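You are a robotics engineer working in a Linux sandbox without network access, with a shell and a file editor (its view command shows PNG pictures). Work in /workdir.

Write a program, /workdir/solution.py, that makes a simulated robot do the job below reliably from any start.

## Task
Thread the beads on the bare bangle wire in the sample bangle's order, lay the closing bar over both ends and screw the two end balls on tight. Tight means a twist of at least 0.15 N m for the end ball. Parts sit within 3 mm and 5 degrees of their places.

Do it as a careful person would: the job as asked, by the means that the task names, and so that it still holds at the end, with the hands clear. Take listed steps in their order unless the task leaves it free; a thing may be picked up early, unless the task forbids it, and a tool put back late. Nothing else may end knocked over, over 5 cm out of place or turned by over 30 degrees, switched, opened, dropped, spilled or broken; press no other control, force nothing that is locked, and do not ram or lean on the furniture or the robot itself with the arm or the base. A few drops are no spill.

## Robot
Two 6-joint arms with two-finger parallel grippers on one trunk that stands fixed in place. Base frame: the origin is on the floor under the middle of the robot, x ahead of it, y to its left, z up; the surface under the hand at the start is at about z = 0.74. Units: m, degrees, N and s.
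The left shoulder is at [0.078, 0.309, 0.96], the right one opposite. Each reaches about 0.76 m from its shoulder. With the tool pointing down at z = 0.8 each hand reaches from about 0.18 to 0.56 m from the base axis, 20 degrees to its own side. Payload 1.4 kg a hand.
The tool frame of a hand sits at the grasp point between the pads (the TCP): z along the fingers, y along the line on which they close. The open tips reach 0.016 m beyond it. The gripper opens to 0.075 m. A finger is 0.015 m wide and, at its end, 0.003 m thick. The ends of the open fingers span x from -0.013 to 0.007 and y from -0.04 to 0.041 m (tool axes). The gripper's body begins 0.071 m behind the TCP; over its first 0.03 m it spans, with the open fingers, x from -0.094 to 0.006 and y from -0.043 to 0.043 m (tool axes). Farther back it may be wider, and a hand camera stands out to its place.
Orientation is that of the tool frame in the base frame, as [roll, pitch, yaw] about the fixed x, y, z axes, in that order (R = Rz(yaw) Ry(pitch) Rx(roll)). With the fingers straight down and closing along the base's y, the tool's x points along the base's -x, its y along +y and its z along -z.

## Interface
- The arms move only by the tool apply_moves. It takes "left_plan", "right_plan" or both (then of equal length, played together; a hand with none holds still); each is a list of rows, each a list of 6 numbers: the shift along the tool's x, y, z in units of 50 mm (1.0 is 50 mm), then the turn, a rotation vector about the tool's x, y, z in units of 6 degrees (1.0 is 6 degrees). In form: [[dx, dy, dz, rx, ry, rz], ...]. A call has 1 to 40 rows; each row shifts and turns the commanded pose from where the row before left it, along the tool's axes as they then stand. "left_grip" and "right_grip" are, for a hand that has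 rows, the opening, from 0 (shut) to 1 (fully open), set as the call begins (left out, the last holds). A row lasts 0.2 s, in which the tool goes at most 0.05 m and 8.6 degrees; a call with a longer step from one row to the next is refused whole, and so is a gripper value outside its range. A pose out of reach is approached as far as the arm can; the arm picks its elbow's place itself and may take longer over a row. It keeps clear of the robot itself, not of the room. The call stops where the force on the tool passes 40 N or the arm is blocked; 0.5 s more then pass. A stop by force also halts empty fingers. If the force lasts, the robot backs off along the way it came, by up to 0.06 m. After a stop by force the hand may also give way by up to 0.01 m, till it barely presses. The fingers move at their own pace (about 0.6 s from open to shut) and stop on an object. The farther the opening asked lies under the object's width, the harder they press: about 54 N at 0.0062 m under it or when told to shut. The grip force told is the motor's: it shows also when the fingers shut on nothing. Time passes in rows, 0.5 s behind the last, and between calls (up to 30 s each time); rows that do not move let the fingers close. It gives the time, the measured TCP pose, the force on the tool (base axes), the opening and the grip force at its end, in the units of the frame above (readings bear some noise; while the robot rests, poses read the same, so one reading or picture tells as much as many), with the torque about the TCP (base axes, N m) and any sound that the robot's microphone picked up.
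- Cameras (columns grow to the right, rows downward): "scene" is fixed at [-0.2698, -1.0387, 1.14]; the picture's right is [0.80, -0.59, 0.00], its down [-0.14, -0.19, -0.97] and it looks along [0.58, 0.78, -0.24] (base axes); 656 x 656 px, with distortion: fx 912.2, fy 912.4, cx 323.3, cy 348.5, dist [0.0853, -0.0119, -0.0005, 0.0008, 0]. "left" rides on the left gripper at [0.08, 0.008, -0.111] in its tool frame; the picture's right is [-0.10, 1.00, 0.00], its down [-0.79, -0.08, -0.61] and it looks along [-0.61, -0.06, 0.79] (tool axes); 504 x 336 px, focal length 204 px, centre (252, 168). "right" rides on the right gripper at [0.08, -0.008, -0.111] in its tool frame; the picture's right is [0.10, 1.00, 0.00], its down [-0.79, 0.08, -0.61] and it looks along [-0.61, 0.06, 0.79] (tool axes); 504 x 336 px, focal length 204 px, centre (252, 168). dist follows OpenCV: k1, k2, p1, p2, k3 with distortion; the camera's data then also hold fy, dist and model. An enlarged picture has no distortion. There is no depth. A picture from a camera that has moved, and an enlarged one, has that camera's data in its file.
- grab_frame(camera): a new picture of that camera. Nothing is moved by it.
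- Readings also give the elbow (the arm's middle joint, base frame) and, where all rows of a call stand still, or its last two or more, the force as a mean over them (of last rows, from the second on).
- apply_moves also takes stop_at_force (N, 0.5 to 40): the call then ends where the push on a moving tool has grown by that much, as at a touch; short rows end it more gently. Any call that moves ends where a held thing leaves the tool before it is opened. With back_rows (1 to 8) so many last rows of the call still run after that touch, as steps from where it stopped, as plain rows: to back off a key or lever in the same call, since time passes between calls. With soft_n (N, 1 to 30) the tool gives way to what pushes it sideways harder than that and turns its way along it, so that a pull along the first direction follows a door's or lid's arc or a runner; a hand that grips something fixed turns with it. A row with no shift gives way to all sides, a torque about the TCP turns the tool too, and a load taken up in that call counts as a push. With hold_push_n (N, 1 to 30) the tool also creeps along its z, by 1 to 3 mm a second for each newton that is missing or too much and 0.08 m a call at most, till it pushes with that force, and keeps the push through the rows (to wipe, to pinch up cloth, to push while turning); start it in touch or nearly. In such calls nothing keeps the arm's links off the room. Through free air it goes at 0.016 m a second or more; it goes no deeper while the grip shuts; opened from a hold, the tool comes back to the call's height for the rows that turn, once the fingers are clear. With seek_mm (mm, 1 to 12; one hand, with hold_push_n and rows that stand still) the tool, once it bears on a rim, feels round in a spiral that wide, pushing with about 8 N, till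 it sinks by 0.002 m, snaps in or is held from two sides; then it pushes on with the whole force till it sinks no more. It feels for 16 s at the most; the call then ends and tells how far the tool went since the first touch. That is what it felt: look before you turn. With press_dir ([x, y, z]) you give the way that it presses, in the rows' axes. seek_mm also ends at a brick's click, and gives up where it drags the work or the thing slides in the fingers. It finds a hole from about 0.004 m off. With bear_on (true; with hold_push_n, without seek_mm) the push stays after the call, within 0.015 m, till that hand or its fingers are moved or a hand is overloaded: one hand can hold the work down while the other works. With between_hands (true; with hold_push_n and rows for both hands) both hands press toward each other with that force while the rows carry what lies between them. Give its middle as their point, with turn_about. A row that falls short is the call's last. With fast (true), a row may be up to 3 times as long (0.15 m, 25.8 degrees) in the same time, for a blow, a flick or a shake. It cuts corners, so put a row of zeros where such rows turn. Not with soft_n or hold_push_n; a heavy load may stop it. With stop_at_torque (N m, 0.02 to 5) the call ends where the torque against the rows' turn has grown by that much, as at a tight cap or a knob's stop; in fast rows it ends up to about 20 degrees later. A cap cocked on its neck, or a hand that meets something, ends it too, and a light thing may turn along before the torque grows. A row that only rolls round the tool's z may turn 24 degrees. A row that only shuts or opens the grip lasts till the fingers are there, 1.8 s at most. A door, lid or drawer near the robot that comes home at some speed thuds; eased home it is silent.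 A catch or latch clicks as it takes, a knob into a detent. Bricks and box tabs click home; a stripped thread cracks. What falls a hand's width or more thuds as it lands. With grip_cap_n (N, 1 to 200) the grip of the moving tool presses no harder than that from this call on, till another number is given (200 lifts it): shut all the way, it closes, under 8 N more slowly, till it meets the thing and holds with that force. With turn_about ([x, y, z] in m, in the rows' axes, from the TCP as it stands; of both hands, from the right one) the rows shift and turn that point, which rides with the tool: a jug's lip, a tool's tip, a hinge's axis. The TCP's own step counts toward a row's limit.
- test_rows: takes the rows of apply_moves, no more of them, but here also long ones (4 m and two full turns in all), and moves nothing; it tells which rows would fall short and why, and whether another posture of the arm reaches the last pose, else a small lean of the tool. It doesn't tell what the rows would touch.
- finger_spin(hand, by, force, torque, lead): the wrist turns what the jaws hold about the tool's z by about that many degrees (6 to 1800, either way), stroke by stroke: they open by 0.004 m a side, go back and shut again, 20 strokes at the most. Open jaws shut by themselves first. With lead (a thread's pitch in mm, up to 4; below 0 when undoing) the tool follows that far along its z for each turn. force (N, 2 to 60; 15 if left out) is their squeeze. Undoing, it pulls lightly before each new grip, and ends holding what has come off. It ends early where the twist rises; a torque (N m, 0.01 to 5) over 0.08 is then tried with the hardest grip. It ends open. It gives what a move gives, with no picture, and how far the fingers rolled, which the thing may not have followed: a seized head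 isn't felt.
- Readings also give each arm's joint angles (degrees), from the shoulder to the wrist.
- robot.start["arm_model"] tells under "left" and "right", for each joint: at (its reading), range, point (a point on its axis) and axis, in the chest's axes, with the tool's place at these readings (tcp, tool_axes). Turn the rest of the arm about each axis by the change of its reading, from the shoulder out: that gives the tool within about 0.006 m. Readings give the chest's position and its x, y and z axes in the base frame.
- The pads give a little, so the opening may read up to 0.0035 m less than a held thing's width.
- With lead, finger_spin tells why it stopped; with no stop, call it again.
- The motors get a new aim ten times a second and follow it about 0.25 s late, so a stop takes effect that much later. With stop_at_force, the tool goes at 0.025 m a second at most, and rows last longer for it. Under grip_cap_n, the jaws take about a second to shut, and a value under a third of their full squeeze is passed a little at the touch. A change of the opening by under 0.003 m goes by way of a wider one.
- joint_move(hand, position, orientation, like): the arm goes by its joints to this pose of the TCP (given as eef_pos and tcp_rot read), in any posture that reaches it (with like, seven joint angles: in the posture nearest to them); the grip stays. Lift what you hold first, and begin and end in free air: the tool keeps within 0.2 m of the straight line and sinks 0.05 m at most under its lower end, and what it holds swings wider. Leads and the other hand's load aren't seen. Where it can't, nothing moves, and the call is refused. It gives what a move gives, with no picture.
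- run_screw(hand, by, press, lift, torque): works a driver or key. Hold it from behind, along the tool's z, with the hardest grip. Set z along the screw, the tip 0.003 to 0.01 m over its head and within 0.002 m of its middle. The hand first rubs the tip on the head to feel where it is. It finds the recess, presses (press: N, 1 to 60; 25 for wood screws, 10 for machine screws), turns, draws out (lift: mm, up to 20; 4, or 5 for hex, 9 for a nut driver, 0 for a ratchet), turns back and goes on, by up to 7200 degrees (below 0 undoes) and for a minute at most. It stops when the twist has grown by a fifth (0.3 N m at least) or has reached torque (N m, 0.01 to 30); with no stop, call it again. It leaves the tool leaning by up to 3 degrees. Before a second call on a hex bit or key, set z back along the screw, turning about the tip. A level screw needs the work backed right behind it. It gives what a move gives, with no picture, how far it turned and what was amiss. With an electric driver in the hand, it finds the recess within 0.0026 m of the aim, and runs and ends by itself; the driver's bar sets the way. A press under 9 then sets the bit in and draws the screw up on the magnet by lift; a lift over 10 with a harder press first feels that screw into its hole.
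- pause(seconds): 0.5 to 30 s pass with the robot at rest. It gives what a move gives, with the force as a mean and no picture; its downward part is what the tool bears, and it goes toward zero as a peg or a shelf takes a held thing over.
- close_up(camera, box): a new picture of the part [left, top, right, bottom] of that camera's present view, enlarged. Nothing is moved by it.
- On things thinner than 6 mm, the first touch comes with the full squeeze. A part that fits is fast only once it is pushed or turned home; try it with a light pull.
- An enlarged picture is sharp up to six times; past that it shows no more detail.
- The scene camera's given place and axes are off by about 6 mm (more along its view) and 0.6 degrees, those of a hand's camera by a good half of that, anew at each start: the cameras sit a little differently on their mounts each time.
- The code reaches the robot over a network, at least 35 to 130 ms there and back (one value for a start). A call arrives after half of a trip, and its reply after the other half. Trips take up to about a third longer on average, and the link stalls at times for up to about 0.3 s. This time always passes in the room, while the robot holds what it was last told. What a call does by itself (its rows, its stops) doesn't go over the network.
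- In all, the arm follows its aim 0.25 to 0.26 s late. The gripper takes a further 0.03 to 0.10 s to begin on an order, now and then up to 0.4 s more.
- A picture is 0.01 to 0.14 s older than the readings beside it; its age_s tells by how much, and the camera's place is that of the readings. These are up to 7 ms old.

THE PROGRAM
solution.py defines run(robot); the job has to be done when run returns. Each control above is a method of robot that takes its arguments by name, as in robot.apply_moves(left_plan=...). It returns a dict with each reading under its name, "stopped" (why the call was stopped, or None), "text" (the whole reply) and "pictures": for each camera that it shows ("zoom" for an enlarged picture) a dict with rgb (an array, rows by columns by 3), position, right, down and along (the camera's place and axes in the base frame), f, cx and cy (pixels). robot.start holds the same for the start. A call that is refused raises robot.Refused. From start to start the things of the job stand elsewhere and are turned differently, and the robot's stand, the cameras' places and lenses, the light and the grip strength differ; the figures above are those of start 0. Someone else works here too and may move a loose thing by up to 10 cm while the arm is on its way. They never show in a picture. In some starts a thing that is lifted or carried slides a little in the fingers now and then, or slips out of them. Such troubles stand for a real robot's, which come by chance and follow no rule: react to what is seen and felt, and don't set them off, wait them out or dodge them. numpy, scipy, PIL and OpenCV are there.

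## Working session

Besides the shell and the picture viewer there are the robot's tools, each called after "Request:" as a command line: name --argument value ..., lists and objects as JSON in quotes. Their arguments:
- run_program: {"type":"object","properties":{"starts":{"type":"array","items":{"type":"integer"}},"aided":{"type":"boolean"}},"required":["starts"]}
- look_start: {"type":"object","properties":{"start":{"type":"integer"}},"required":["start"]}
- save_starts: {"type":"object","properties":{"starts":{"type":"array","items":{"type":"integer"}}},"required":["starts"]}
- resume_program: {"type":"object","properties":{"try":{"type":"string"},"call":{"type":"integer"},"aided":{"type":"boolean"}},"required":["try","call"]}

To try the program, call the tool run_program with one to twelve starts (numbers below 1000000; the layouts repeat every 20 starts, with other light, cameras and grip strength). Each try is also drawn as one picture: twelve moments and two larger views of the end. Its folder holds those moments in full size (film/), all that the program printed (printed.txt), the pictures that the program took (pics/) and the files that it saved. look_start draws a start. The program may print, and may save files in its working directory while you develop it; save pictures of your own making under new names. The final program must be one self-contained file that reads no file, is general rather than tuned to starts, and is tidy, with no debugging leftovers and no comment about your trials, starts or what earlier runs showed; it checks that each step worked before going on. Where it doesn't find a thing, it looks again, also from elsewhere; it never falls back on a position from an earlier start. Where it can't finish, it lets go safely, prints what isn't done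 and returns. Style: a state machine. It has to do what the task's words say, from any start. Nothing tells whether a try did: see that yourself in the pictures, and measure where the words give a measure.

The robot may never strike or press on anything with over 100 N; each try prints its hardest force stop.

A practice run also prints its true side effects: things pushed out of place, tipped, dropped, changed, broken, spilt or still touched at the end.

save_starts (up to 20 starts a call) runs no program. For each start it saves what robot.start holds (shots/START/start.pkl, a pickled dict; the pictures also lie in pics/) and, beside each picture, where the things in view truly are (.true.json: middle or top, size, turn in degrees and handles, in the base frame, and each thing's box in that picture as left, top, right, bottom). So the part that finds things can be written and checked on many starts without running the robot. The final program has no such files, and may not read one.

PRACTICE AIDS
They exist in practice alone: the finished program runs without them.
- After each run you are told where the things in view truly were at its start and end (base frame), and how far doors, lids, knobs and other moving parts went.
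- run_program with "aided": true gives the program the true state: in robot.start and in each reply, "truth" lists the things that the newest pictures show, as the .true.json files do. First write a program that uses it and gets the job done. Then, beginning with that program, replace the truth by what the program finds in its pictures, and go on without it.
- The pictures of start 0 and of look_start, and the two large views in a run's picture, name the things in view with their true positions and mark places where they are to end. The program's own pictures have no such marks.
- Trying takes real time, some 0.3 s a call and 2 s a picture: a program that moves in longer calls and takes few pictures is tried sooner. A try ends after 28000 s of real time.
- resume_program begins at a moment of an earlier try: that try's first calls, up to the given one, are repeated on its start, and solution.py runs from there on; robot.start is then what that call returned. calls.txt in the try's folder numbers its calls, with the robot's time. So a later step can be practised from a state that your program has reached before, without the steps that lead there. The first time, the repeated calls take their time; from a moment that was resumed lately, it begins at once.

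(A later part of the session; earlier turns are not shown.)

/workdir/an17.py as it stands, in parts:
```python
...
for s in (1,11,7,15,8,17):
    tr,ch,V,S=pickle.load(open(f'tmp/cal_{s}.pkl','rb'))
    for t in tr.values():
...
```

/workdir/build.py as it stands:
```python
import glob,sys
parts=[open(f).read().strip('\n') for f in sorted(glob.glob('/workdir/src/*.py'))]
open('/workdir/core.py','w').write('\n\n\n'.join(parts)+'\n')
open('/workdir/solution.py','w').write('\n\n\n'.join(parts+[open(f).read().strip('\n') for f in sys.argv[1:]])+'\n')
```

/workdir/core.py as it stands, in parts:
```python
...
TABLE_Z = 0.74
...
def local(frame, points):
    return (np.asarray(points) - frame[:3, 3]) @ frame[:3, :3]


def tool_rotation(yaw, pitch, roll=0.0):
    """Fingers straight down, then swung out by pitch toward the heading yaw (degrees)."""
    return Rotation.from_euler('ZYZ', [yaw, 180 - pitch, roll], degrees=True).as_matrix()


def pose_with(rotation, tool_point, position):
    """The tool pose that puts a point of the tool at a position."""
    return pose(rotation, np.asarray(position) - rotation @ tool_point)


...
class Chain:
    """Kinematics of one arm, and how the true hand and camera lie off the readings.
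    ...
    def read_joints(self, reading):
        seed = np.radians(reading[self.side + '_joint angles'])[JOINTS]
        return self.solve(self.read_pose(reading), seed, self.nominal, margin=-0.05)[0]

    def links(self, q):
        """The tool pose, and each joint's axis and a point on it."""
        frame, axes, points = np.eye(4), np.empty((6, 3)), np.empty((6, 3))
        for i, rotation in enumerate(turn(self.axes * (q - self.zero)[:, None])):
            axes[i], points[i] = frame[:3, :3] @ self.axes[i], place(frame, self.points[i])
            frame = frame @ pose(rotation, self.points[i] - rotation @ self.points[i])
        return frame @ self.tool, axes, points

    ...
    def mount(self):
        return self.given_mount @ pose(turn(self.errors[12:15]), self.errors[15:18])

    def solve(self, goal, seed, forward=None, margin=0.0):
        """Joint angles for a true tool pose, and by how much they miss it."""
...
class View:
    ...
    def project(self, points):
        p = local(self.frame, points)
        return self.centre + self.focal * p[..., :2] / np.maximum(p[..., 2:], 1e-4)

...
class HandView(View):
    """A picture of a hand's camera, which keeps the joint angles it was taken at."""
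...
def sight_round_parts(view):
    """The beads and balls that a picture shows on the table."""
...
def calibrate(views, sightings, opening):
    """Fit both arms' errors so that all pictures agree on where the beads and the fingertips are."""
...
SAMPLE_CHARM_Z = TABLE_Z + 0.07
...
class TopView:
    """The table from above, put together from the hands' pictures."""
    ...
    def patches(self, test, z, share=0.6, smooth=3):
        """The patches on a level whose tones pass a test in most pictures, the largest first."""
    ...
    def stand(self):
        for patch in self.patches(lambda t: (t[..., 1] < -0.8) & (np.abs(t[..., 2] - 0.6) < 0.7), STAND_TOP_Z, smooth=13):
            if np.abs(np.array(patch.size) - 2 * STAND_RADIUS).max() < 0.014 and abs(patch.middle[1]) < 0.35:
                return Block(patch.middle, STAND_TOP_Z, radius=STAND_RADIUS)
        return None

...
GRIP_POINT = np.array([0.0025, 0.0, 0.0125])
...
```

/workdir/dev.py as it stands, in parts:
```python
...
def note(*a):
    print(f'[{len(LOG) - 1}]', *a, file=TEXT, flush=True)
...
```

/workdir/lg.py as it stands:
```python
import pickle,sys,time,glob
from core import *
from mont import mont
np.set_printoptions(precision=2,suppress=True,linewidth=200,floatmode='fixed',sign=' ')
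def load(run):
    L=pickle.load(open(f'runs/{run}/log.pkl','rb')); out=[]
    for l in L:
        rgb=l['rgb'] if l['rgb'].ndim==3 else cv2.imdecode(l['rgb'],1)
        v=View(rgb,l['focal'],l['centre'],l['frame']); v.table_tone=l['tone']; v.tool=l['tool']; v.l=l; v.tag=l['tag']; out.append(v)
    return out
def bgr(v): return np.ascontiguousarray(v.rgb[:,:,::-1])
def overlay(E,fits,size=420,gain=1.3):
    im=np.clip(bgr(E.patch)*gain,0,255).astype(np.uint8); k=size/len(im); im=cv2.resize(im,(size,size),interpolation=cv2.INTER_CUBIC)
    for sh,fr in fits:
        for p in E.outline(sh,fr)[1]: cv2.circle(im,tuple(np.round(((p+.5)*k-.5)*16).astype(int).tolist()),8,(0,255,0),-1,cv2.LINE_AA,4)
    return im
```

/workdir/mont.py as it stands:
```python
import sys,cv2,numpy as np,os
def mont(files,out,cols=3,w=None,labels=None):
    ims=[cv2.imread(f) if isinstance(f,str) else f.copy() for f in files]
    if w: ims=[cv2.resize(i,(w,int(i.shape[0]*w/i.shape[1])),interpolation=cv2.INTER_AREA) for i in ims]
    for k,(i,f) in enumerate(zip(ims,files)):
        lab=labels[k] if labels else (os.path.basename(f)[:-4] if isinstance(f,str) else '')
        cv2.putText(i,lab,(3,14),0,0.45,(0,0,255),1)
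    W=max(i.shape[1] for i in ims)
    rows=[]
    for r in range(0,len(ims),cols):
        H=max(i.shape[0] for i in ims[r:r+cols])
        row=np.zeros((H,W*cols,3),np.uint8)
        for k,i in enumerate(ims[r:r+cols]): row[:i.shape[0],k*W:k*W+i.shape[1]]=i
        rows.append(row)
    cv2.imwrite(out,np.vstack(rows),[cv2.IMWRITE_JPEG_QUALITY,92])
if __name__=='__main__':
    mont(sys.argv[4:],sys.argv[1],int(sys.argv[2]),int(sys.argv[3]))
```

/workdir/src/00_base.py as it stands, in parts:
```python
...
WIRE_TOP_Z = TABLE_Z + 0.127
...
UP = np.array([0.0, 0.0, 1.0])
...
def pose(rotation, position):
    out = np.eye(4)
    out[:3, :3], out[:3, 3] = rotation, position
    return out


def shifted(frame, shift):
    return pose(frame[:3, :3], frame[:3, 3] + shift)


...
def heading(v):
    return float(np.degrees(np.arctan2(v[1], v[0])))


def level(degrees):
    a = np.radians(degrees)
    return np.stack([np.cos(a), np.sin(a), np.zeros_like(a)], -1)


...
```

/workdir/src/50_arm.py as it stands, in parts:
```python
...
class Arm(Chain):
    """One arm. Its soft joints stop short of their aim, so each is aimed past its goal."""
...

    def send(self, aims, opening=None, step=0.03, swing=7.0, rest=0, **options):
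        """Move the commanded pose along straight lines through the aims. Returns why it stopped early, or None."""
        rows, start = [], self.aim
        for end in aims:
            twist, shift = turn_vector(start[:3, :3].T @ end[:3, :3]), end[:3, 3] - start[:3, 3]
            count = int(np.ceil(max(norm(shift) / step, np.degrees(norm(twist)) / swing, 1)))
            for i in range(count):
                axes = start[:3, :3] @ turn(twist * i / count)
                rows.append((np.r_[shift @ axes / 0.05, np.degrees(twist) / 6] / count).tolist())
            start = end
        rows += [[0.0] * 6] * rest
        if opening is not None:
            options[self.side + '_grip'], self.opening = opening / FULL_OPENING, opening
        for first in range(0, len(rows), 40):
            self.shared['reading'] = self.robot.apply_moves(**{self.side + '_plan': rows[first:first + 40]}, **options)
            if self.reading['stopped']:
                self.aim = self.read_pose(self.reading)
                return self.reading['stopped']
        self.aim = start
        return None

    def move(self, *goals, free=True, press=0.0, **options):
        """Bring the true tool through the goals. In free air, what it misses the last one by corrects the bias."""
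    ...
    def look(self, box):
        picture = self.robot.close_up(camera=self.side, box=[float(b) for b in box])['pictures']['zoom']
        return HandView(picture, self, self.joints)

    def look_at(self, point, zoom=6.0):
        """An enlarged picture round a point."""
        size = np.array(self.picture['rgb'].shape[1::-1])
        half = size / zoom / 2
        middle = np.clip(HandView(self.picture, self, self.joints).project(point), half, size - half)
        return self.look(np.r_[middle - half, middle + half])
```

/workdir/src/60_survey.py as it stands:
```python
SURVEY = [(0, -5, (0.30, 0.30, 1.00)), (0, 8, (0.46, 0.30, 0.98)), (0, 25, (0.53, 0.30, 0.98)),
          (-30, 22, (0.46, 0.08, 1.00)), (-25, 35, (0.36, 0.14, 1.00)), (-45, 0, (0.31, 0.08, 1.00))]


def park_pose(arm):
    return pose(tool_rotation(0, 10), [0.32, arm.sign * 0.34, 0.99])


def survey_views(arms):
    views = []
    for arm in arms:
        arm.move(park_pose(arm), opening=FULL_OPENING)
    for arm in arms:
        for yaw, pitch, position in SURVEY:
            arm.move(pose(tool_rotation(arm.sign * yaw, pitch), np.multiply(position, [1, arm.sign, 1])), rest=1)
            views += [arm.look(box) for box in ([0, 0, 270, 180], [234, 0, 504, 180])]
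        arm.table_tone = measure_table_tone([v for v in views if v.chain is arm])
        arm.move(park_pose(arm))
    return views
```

View /workdir/tmp/a.jpg

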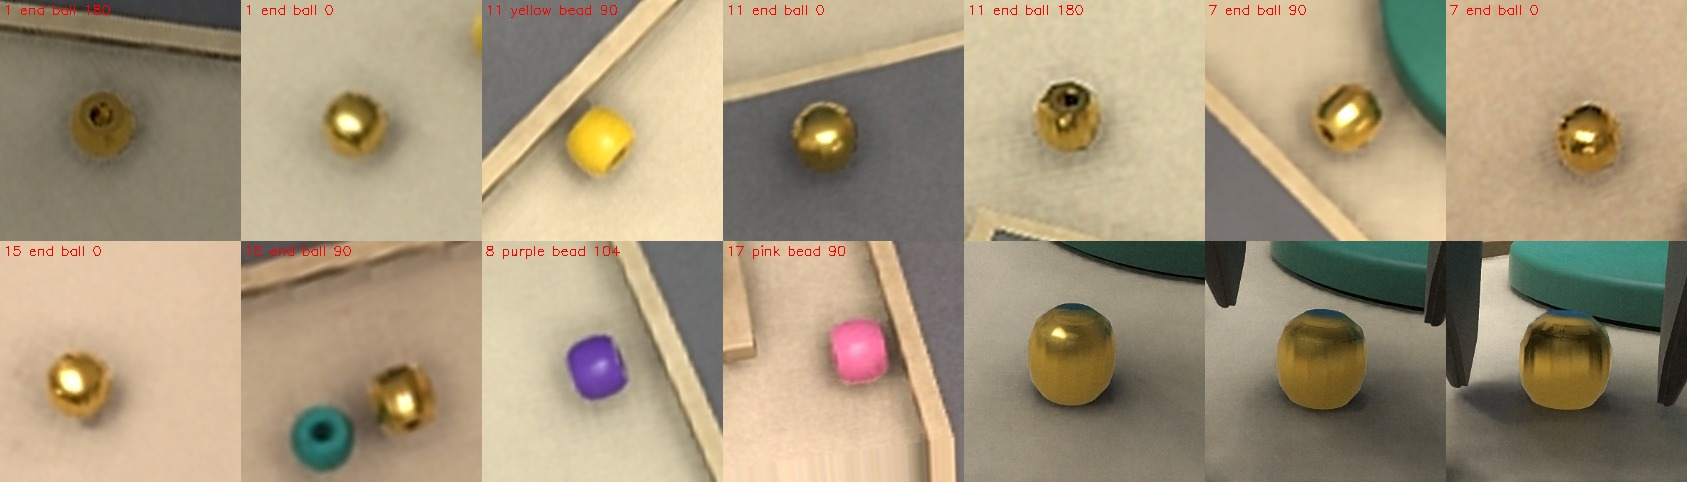

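```bash
cd /workdir && cat > an18.py <<'E'
from lg import *
ims=[];lab=[]
for s in (1,4,6,7,8,9,11,14,15,17):
    tr,ch,V,S=pickle.load(open(f'tmp/cal_{s}.pkl','rb'))
    T=TopView(V,0.075)
    P=[p for p in T.patches(is_charcoal,TABLE_Z+0.105,0.75,3) if p.size[0]>0.04 and p.middle[0]>.55]
    print(s,[(p.middle[:2].round(3).tolist(),np.round(p.size,3).tolist(),round(p.yaw)) for p in P[:4]])
    H=[p for p in T.patches(lambda t: t[..., 1] > 0.7, SAMPLE_CHARM_Z, 0.3, 1) if p.size[0] < 0.03 and p.middle[0]>.6]
    print('   ',[(p.middle[:2].round(3).tolist(),np.round(p.size,3).tolist()) for p in H[:5]])
    if s in(1,4,9,14,15):
      for i in (9,20,21,16,17): ims.append(bgr(V[i])[::-1,::-1].copy()); lab.append(f'{s} {i}')
mont(ims,'tmp/a.jpg',5,340,lab)
E
python3 an18.py; cat > an19.py <<'E'
from lg import *
for s in range(0,20,2):
    st=pickle.load(open(f'shots/{s}/start.pkl','rb')); print(np.round(st['pictures']['scene']['position'],2),round(st['pictures']['scene']['f']),end='; ')
st=pickle.load(open('shots/0/start.pkl','rb')); c=Chain(st,'left'); q0=c.read_joints(st); print(np.degrees(c.limits).T)
t,a,p=c.links(q0); print(local(t,p)*1e3)
for pitch in (-35,-20,0,20,45):
    out=[]
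    for off in (0,30,60,90,110):
        ok=[]
        for d in np.arange(.1,.72,.02):
            if all(c.solve(pose_with(tool_rotation(off,pitch),GRIP_POINT,[c.foot[0]+d,c.foot[1],z]),q0,margin=0.05)[1]<3e-4 for z in(.746,.79)): ok.append(d)
        out.append(f'{off}: {min(ok):.2f}-{max(ok):.2f}' if ok else f'{off}: none')
    print(pitch,out)
for pitch,roll in ((50,0),(53,20),(56,30),(60,90),(65,90),(70,90),(75,90)):
    P=GRIP_POINT if roll<60 else np.array([0,0.04,0.016]); R=tool_rotation(0,pitch,roll)
    if (R@P)[2]>(R@(P*[1,-1,1]))[2]: P=P*[1,-1,1]
    print(pitch,roll,max(d for d in np.arange(.6,.8,.004) if c.solve(pose_with(R,P,[c.foot[0]+d,c.foot[1],.748]),q0,margin=0.03)[1]<3e-4).round(3))
E
python3 an19.py
```

```text
1 [([0.784, -0.168], [0.102, 0.047], -25), ([0.862, -0.483], [0.123, 0.033], -38), ([0.804, 0.612], [0.287, 0.007], 37), ([0.838, -0.226], [0.071, 0.019], -13)]
    [([0.63, 0.323], [0.016, 0.01]), ([0.77, -0.164], [0.012, 0.012]), ([0.817, -0.201], [0.014, 0.01]), ([0.655, 0.438], [0.02, 0.007]), ([0.832, -0.119], [0.008, 0.004])]
4 [([0.854, -0.069], [0.128, 0.098], 0), ([0.882, 0.092], [0.102, 0.044], 27), ([0.641, 0.662], [0.1, 0.067], -42), ([0.744, 0.034], [0.064, 0.027], 4)]
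    [([0.637, 0.379], [0.013, 0.008]), ([0.77, 0.103], [0.008, 0.007]), ([0.793, 0.113], [0.008, 0.005]), ([0.703, 0.057], [0.002, 0.002]), ([0.778, 0.068], [0.0, 0.0])]
6 [([0.741, -0.183], [0.08, 0.045], -11), ([0.671, 0.551], [0.103, 0.035], 39), ([0.804, 0.579], [0.281, 0.008], 34), ([0.701, -0.233], [0.078, 0.026], -15)]
    [([0.752, -0.216], [0.022, 0.016]), ([0.715, 0.271], [0.014, 0.01]), ([0.727, -0.178], [0.012, 0.01]), ([0.708, 0.236], [0.011, 0.005]), ([0.784, -0.204], [0.003, 0.003])]
7 [([0.689, -0.233], [0.083, 0.041], -37), ([0.879, -0.567], [0.164, 0.021], -55), ([0.8, 0.591], [0.297, 0.007], 36), ([0.889, -0.302], [0.042, 0.036], -8)]
    [([0.722, -0.266], [0.029, 0.024]), ([0.719, -0.194], [0.018, 0.016]), ([0.683, -0.228], [0.012, 0.01]), ([0.677, -0.473], [0.006, 0.002])]
8 [([0.765, -0.206], [0.101, 0.051], 3), ([0.9, -0.207], [0.07, 0.036], -90), ([0.757, -0.264], [0.107, 0.022], -5), ([0.889, -0.036], [0.058, 0.024], 0)]
    [([0.791, -0.245], [0.026, 0.01]), ([0.746, -0.204], [0.012, 0.012]), ([0.809, -0.17], [0.018, 0.008]), ([0.791, -0.228], [0.008, 0.004])]
9 [([0.692, -0.131], [0.064, 0.046], 0), ([0.862, -0.171], [0.069, 0.03], -31), ([0.883, 0.495], [0.106, 0.026], 36), ([0.744, -0.183], [0.084, 0.029], 1)]
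    [([0.652, 0.429], [0.027, 0.013]), ([0.748, -0.125], [0.018, 0.014]), ([0.686, -0.128], [0.014, 0.008]), ([0.711, -0.16], [0.009, 0.005]), ([0.621, 0.269], [0.003, 0.001])]
11 [([0.74, -0.131], [0.081, 0.048], -25), ([0.857, -0.476], [0.132, 0.032], -39), ([0.874, -0.14], [0.123, 0.032], -32), ([0.806, 0.681], [0.313, 0.007], 43)]
    [([0.786, -0.117], [0.023, 0.014]), ([0.725, -0.125], [0.01, 0.01]), ([0.762, -0.16], [0.012, 0.008]), ([0.78, -0.15], [0.006, 0.006]), ([0.81, -0.139], [0.008, 0.001])]
14 [([0.795, -0.071], [0.139, 0.051], -21), ([0.87, -0.117], [0.079, 0.055], 37), ([0.832, 0.467], [0.044, 0.019], 58)]
    [([0.82, -0.043], [0.014, 0.013]), ([0.753, -0.053], [0.01, 0.01]), ([0.817, -0.065], [0.012, 0.006]), ([0.822, -0.002], [0.004, 0.0]), ([0.814, -0.05], [0.0, 0.0])]
15 [([0.857, -0.185], [0.125, 0.083], -2), ([0.783, -0.155], [0.093, 0.049], -27), ([0.659, 0.524], [0.058, 0.032], 0), ([0.811, -0.11], [0.093, 0.014], -31)]
    [([0.847, -0.124], [0.018, 0.016]), ([0.639, 0.366], [0.023, 0.01]), ([0.772, -0.149], [0.017, 0.01]), ([0.801, -0.183], [0.014, 0.01])]
17 [([0.878, -0.122], [0.098, 0.037], -27), ([0.721, -0.106], [0.08, 0.046], -28), ([0.846, 0.466], [0.131, 0.029], 41), ([0.675, 0.548], [0.1, 0.05], 39)]
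    [([0.75, -0.17], [0.019, 0.016]), ([0.707, -0.101], [0.01, 0.01]), ([0.753, -0.126], [0.002, 0.0])]
[-0.27 -1.04  1.14] 912; [ 0.12 -1.23  1.21] 912; [ 0.48  1.03  1.25] 706; [ 0.17  0.24  1.77] 802; [ 0.05 -0.81  1.13] 848; [ 0.25 -0.81  1.09] 827; [ 0.21 -0.56  1.71] 864; [-0.14 -0.41  1.62] 863; [ 0.66  1.31  1.40] 912; [ 0.47  0.90  1.22] 720; [[-148.00  -88.00    2.00  -88.00    2.00 -118.00]
 [ 173.00  118.00  175.00   88.00  178.00  118.00]]
[[ 222.49 -132.83   80.90]
 [ 204.60 -123.41   40.10]
 [ 183.61 -107.16 -222.56]
 [ -43.36    1.38 -240.29]
 [ -79.62   17.01 -166.36]
 [ -44.01    0.03 -130.99]]
-35 ['0: 0.10-0.28', '30: 0.10-0.30', '60: 0.10-0.38', '90: 0.10-0.50', '110: 0.10-0.56']
-20 ['0: 0.10-0.38', '30: 0.10-0.38', '60: 0.10-0.44', '90: 0.10-0.50', '110: 0.10-0.56']
0 ['0: 0.10-0.48', '30: 0.10-0.48', '60: 0.10-0.50', '90: 0.10-0.52', '110: 0.12-0.54']
20 ['0: 0.16-0.56', '30: 0.16-0.56', '60: 0.14-0.54', '90: 0.12-0.52', '110: 0.24-0.50']
45 ['0: 0.28-0.68', '30: 0.24-0.66', '60: 0.12-0.58', '90: 0.30-0.50', '110: none']
50 0 0.7
53 20 0.708
56 30 0.72
60 90 0.732
65 90 0.744
70 90 0.752
75 90 0.76
```

View /workdir/tmp/a.jpg

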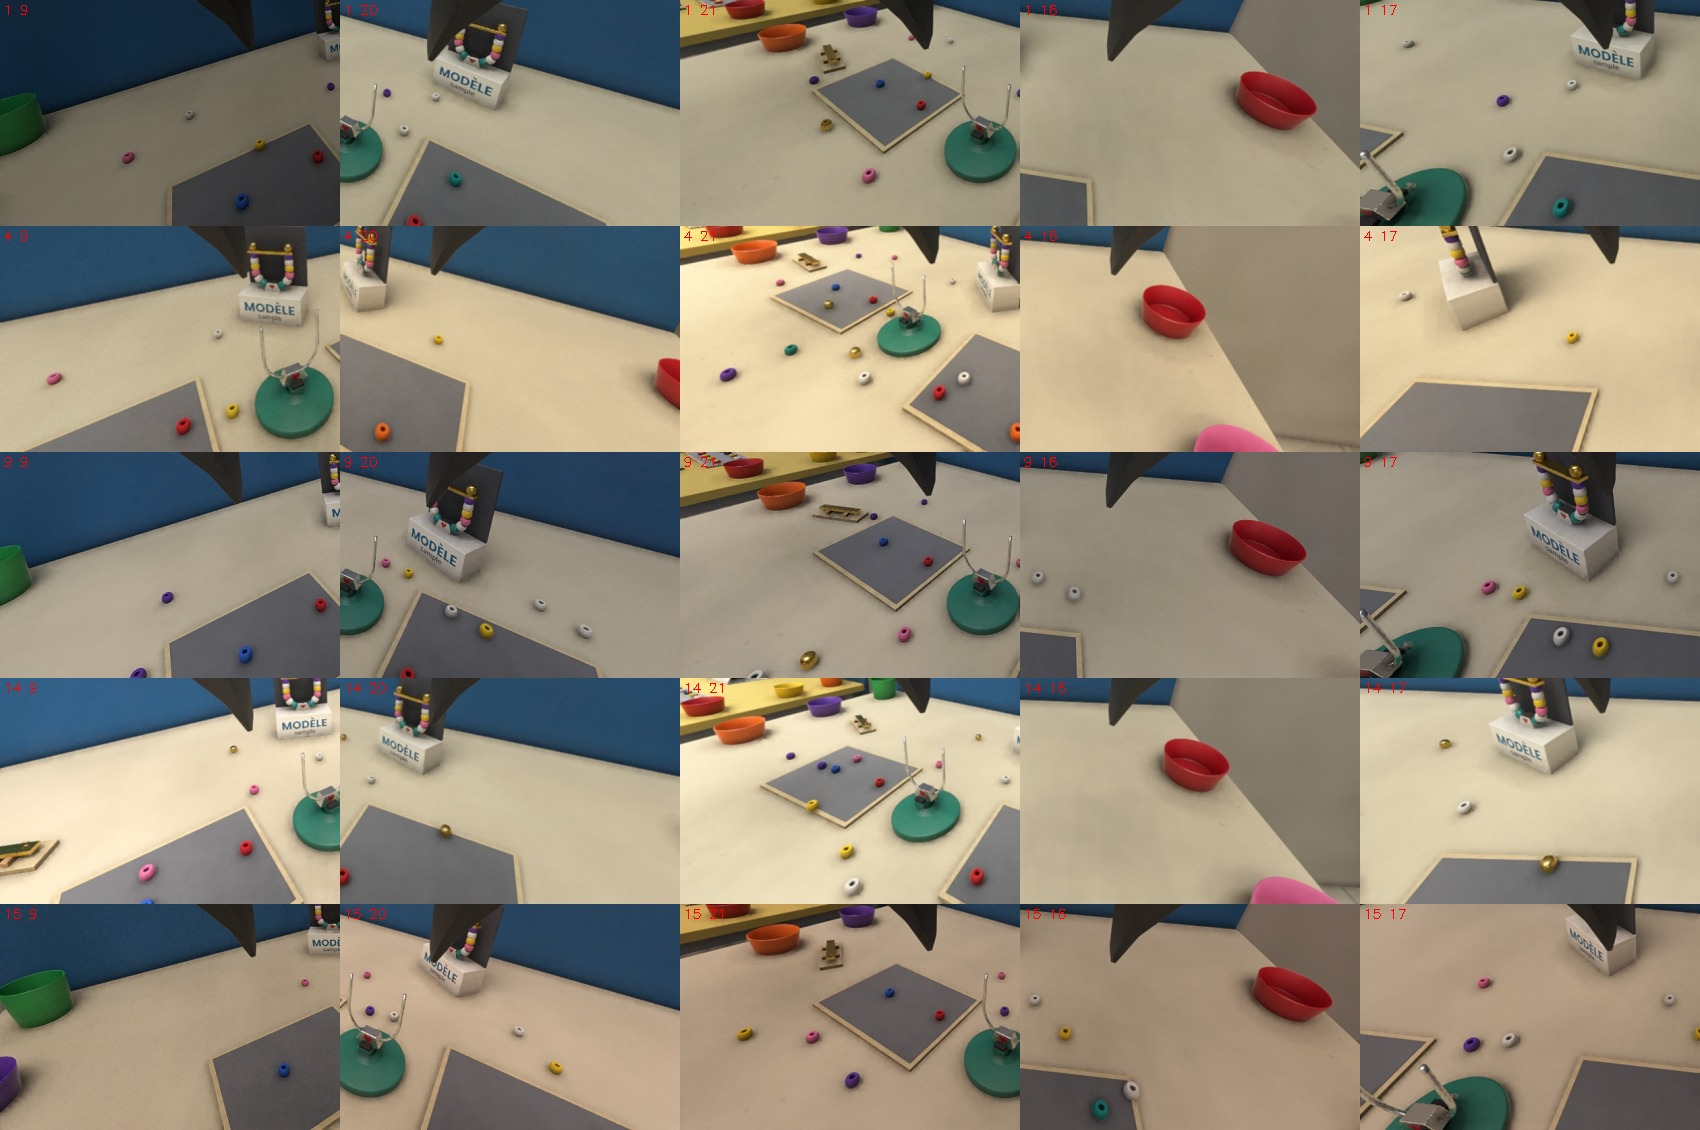

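```bash
cd /workdir && cp exp.py exp_old.py && python3 - <<'E'
import re
p='src/50_arm.py'; s=open(p).read()
s=s[:s.index('    def look_at(')]+'''    def look_at(self, points, margin=0.015):
        """A picture, as much enlarged as is of use, of some points with a margin round them."""
        view, points = HandView(self.picture, self, self.joints), np.reshape(points, (-1, 3))
        size, pixels = np.array(view.rgb.shape[1::-1]), view.project(points)
        border = margin * view.focal / local(view.frame, points)[:, 2].min()
        half = size * np.clip(((np.ptp(pixels, axis=0) + 2 * border) / size).max(), 1 / 6, 1) / 2
        middle = np.clip((pixels.min(0) + pixels.max(0)) / 2, half, size - half)
        return self.look(np.r_[middle - half, middle + half])
'''
s=s.replace('''    def send(self''','''    def reaches(self, goal, spare=0.006):
        """Whether the arm gets to a pose, with some reach to spare."""
        farther = shifted(goal, spare * level(self.bearing(goal[:3, 3])))
        return self.solve(farther, self.zero, margin=0.03)[1] < 3e-4

    def bearing(self, point):
        return heading(point - self.foot)

    def send(self''')
open(p,'w').write(s)
p='src/60_survey.py'; s=open(p).read()
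s=s.replace("(-25, 35, (0.36, 0.14, 1.00)), (-45","(-25, 52, (0.42, 0.14, 1.00)), (-25, 35, (0.36, 0.14, 1.00)),\n          (-45")
s+='''

def view_pose(arm, point, yaw, elevations=(60, 72, 50, 40, 33)):
    """A pose above all things from which the hand's camera sees a point clear of the fingers, or None."""
    for elevation in elevations:
        rotation = tool_rotation(yaw, 72 - elevation)
        eye, sight = rotation @ arm.mount[:3, 3], tool_rotation(yaw, 90 - elevation)[:, 2]
        goal = pose(rotation, point - eye + sight * (CLEAR_Z + eye[2] - point[2]) / sight[2])
        if arm.reaches(goal):
            return goal
    return None
'''
open(p,'w').write(s)
p='src/00_base.py'; s=open(p).read()
s=s.replace("UP = np","CLEAR_Z = TABLE_Z + 0.215\nUP = np"); open(p,'w').write(s)
E
cat > exp.py <<'E'
def experiment(robot):
    shared = {'reading': robot.start}
    arms = [Arm(robot, s, shared) for s in ('left', 'right')]
    views = survey_views(arms)
    S = [g for v in views for g in sight_round_parts(v)]
    calibrate(views, S, 0.075)
    for v in views: v.entry.update(frame=v.frame,tool=v.tool,tone=v.table_tone)
    top=TopView(views,0.075); stand=top.stand()
    W=np.r_[stand.middle[:2],WIRE_TOP_Z]
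    for arm in arms:
        for t in sorted(robot.start['truth'],key=lambda t:t['centre'][1]):
            X=np.array(t['centre'])
            if (X[1]>0)==(arm.sign>0) and (t['tilt'] or t['name'].split()[0] in('end','yellow','white','closing','teal')):
                g=view_pose(arm,X,arm.bearing(X))
                if g is None: note('no view',t); continue
                arm.move(g,rest=1); arm.look_at(X,0.06 if 'bar' in t['name'] else 0.015).entry.update(truth=t,tag=t['name'])
        arm.move(view_pose(arm,W,0,(50,40,33,25)),rest=1); arm.look_at(W,0.05).entry.update(tag='wire',W=W); arm.look_at(W-.06*UP,0.08).entry.update(tag='stand')
        arm.move(park_pose(arm))
    print(stand.middle[:2]*1e3)
E
python3 build.py dev.py exp.py; ls runs/013_start0; cat runs/013_start0/*.txt | tail -5 | cut -c1-250
```

```text
calls.txt
film
film.png
log.pkl
moves.pkl
pics
printed.txt
solution.py
trace.txt
[62]    ball [ 2.73 -4.99  0.98] [ 1.38 -0.19] 0.79
[62] turned [-2.81  1.48  3.41] -27.1 [-1.0, -2.1, -1.5] [0.05, -0.02, 0.09] 0.0149 None []
[63]    ball [ 2.45 -5.21  0.88] [ 0.86 -0.15] 0.75
[63] turned [-3.18  1.93  3.49] -27.1 [-1.4, -2.3, 0.0] [0.06, -0.02, 0.06] 0.0149 None []
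[64]    ball [ 2.00 -5.03  0.91] [ 0.34 -0.10] 0.81
```

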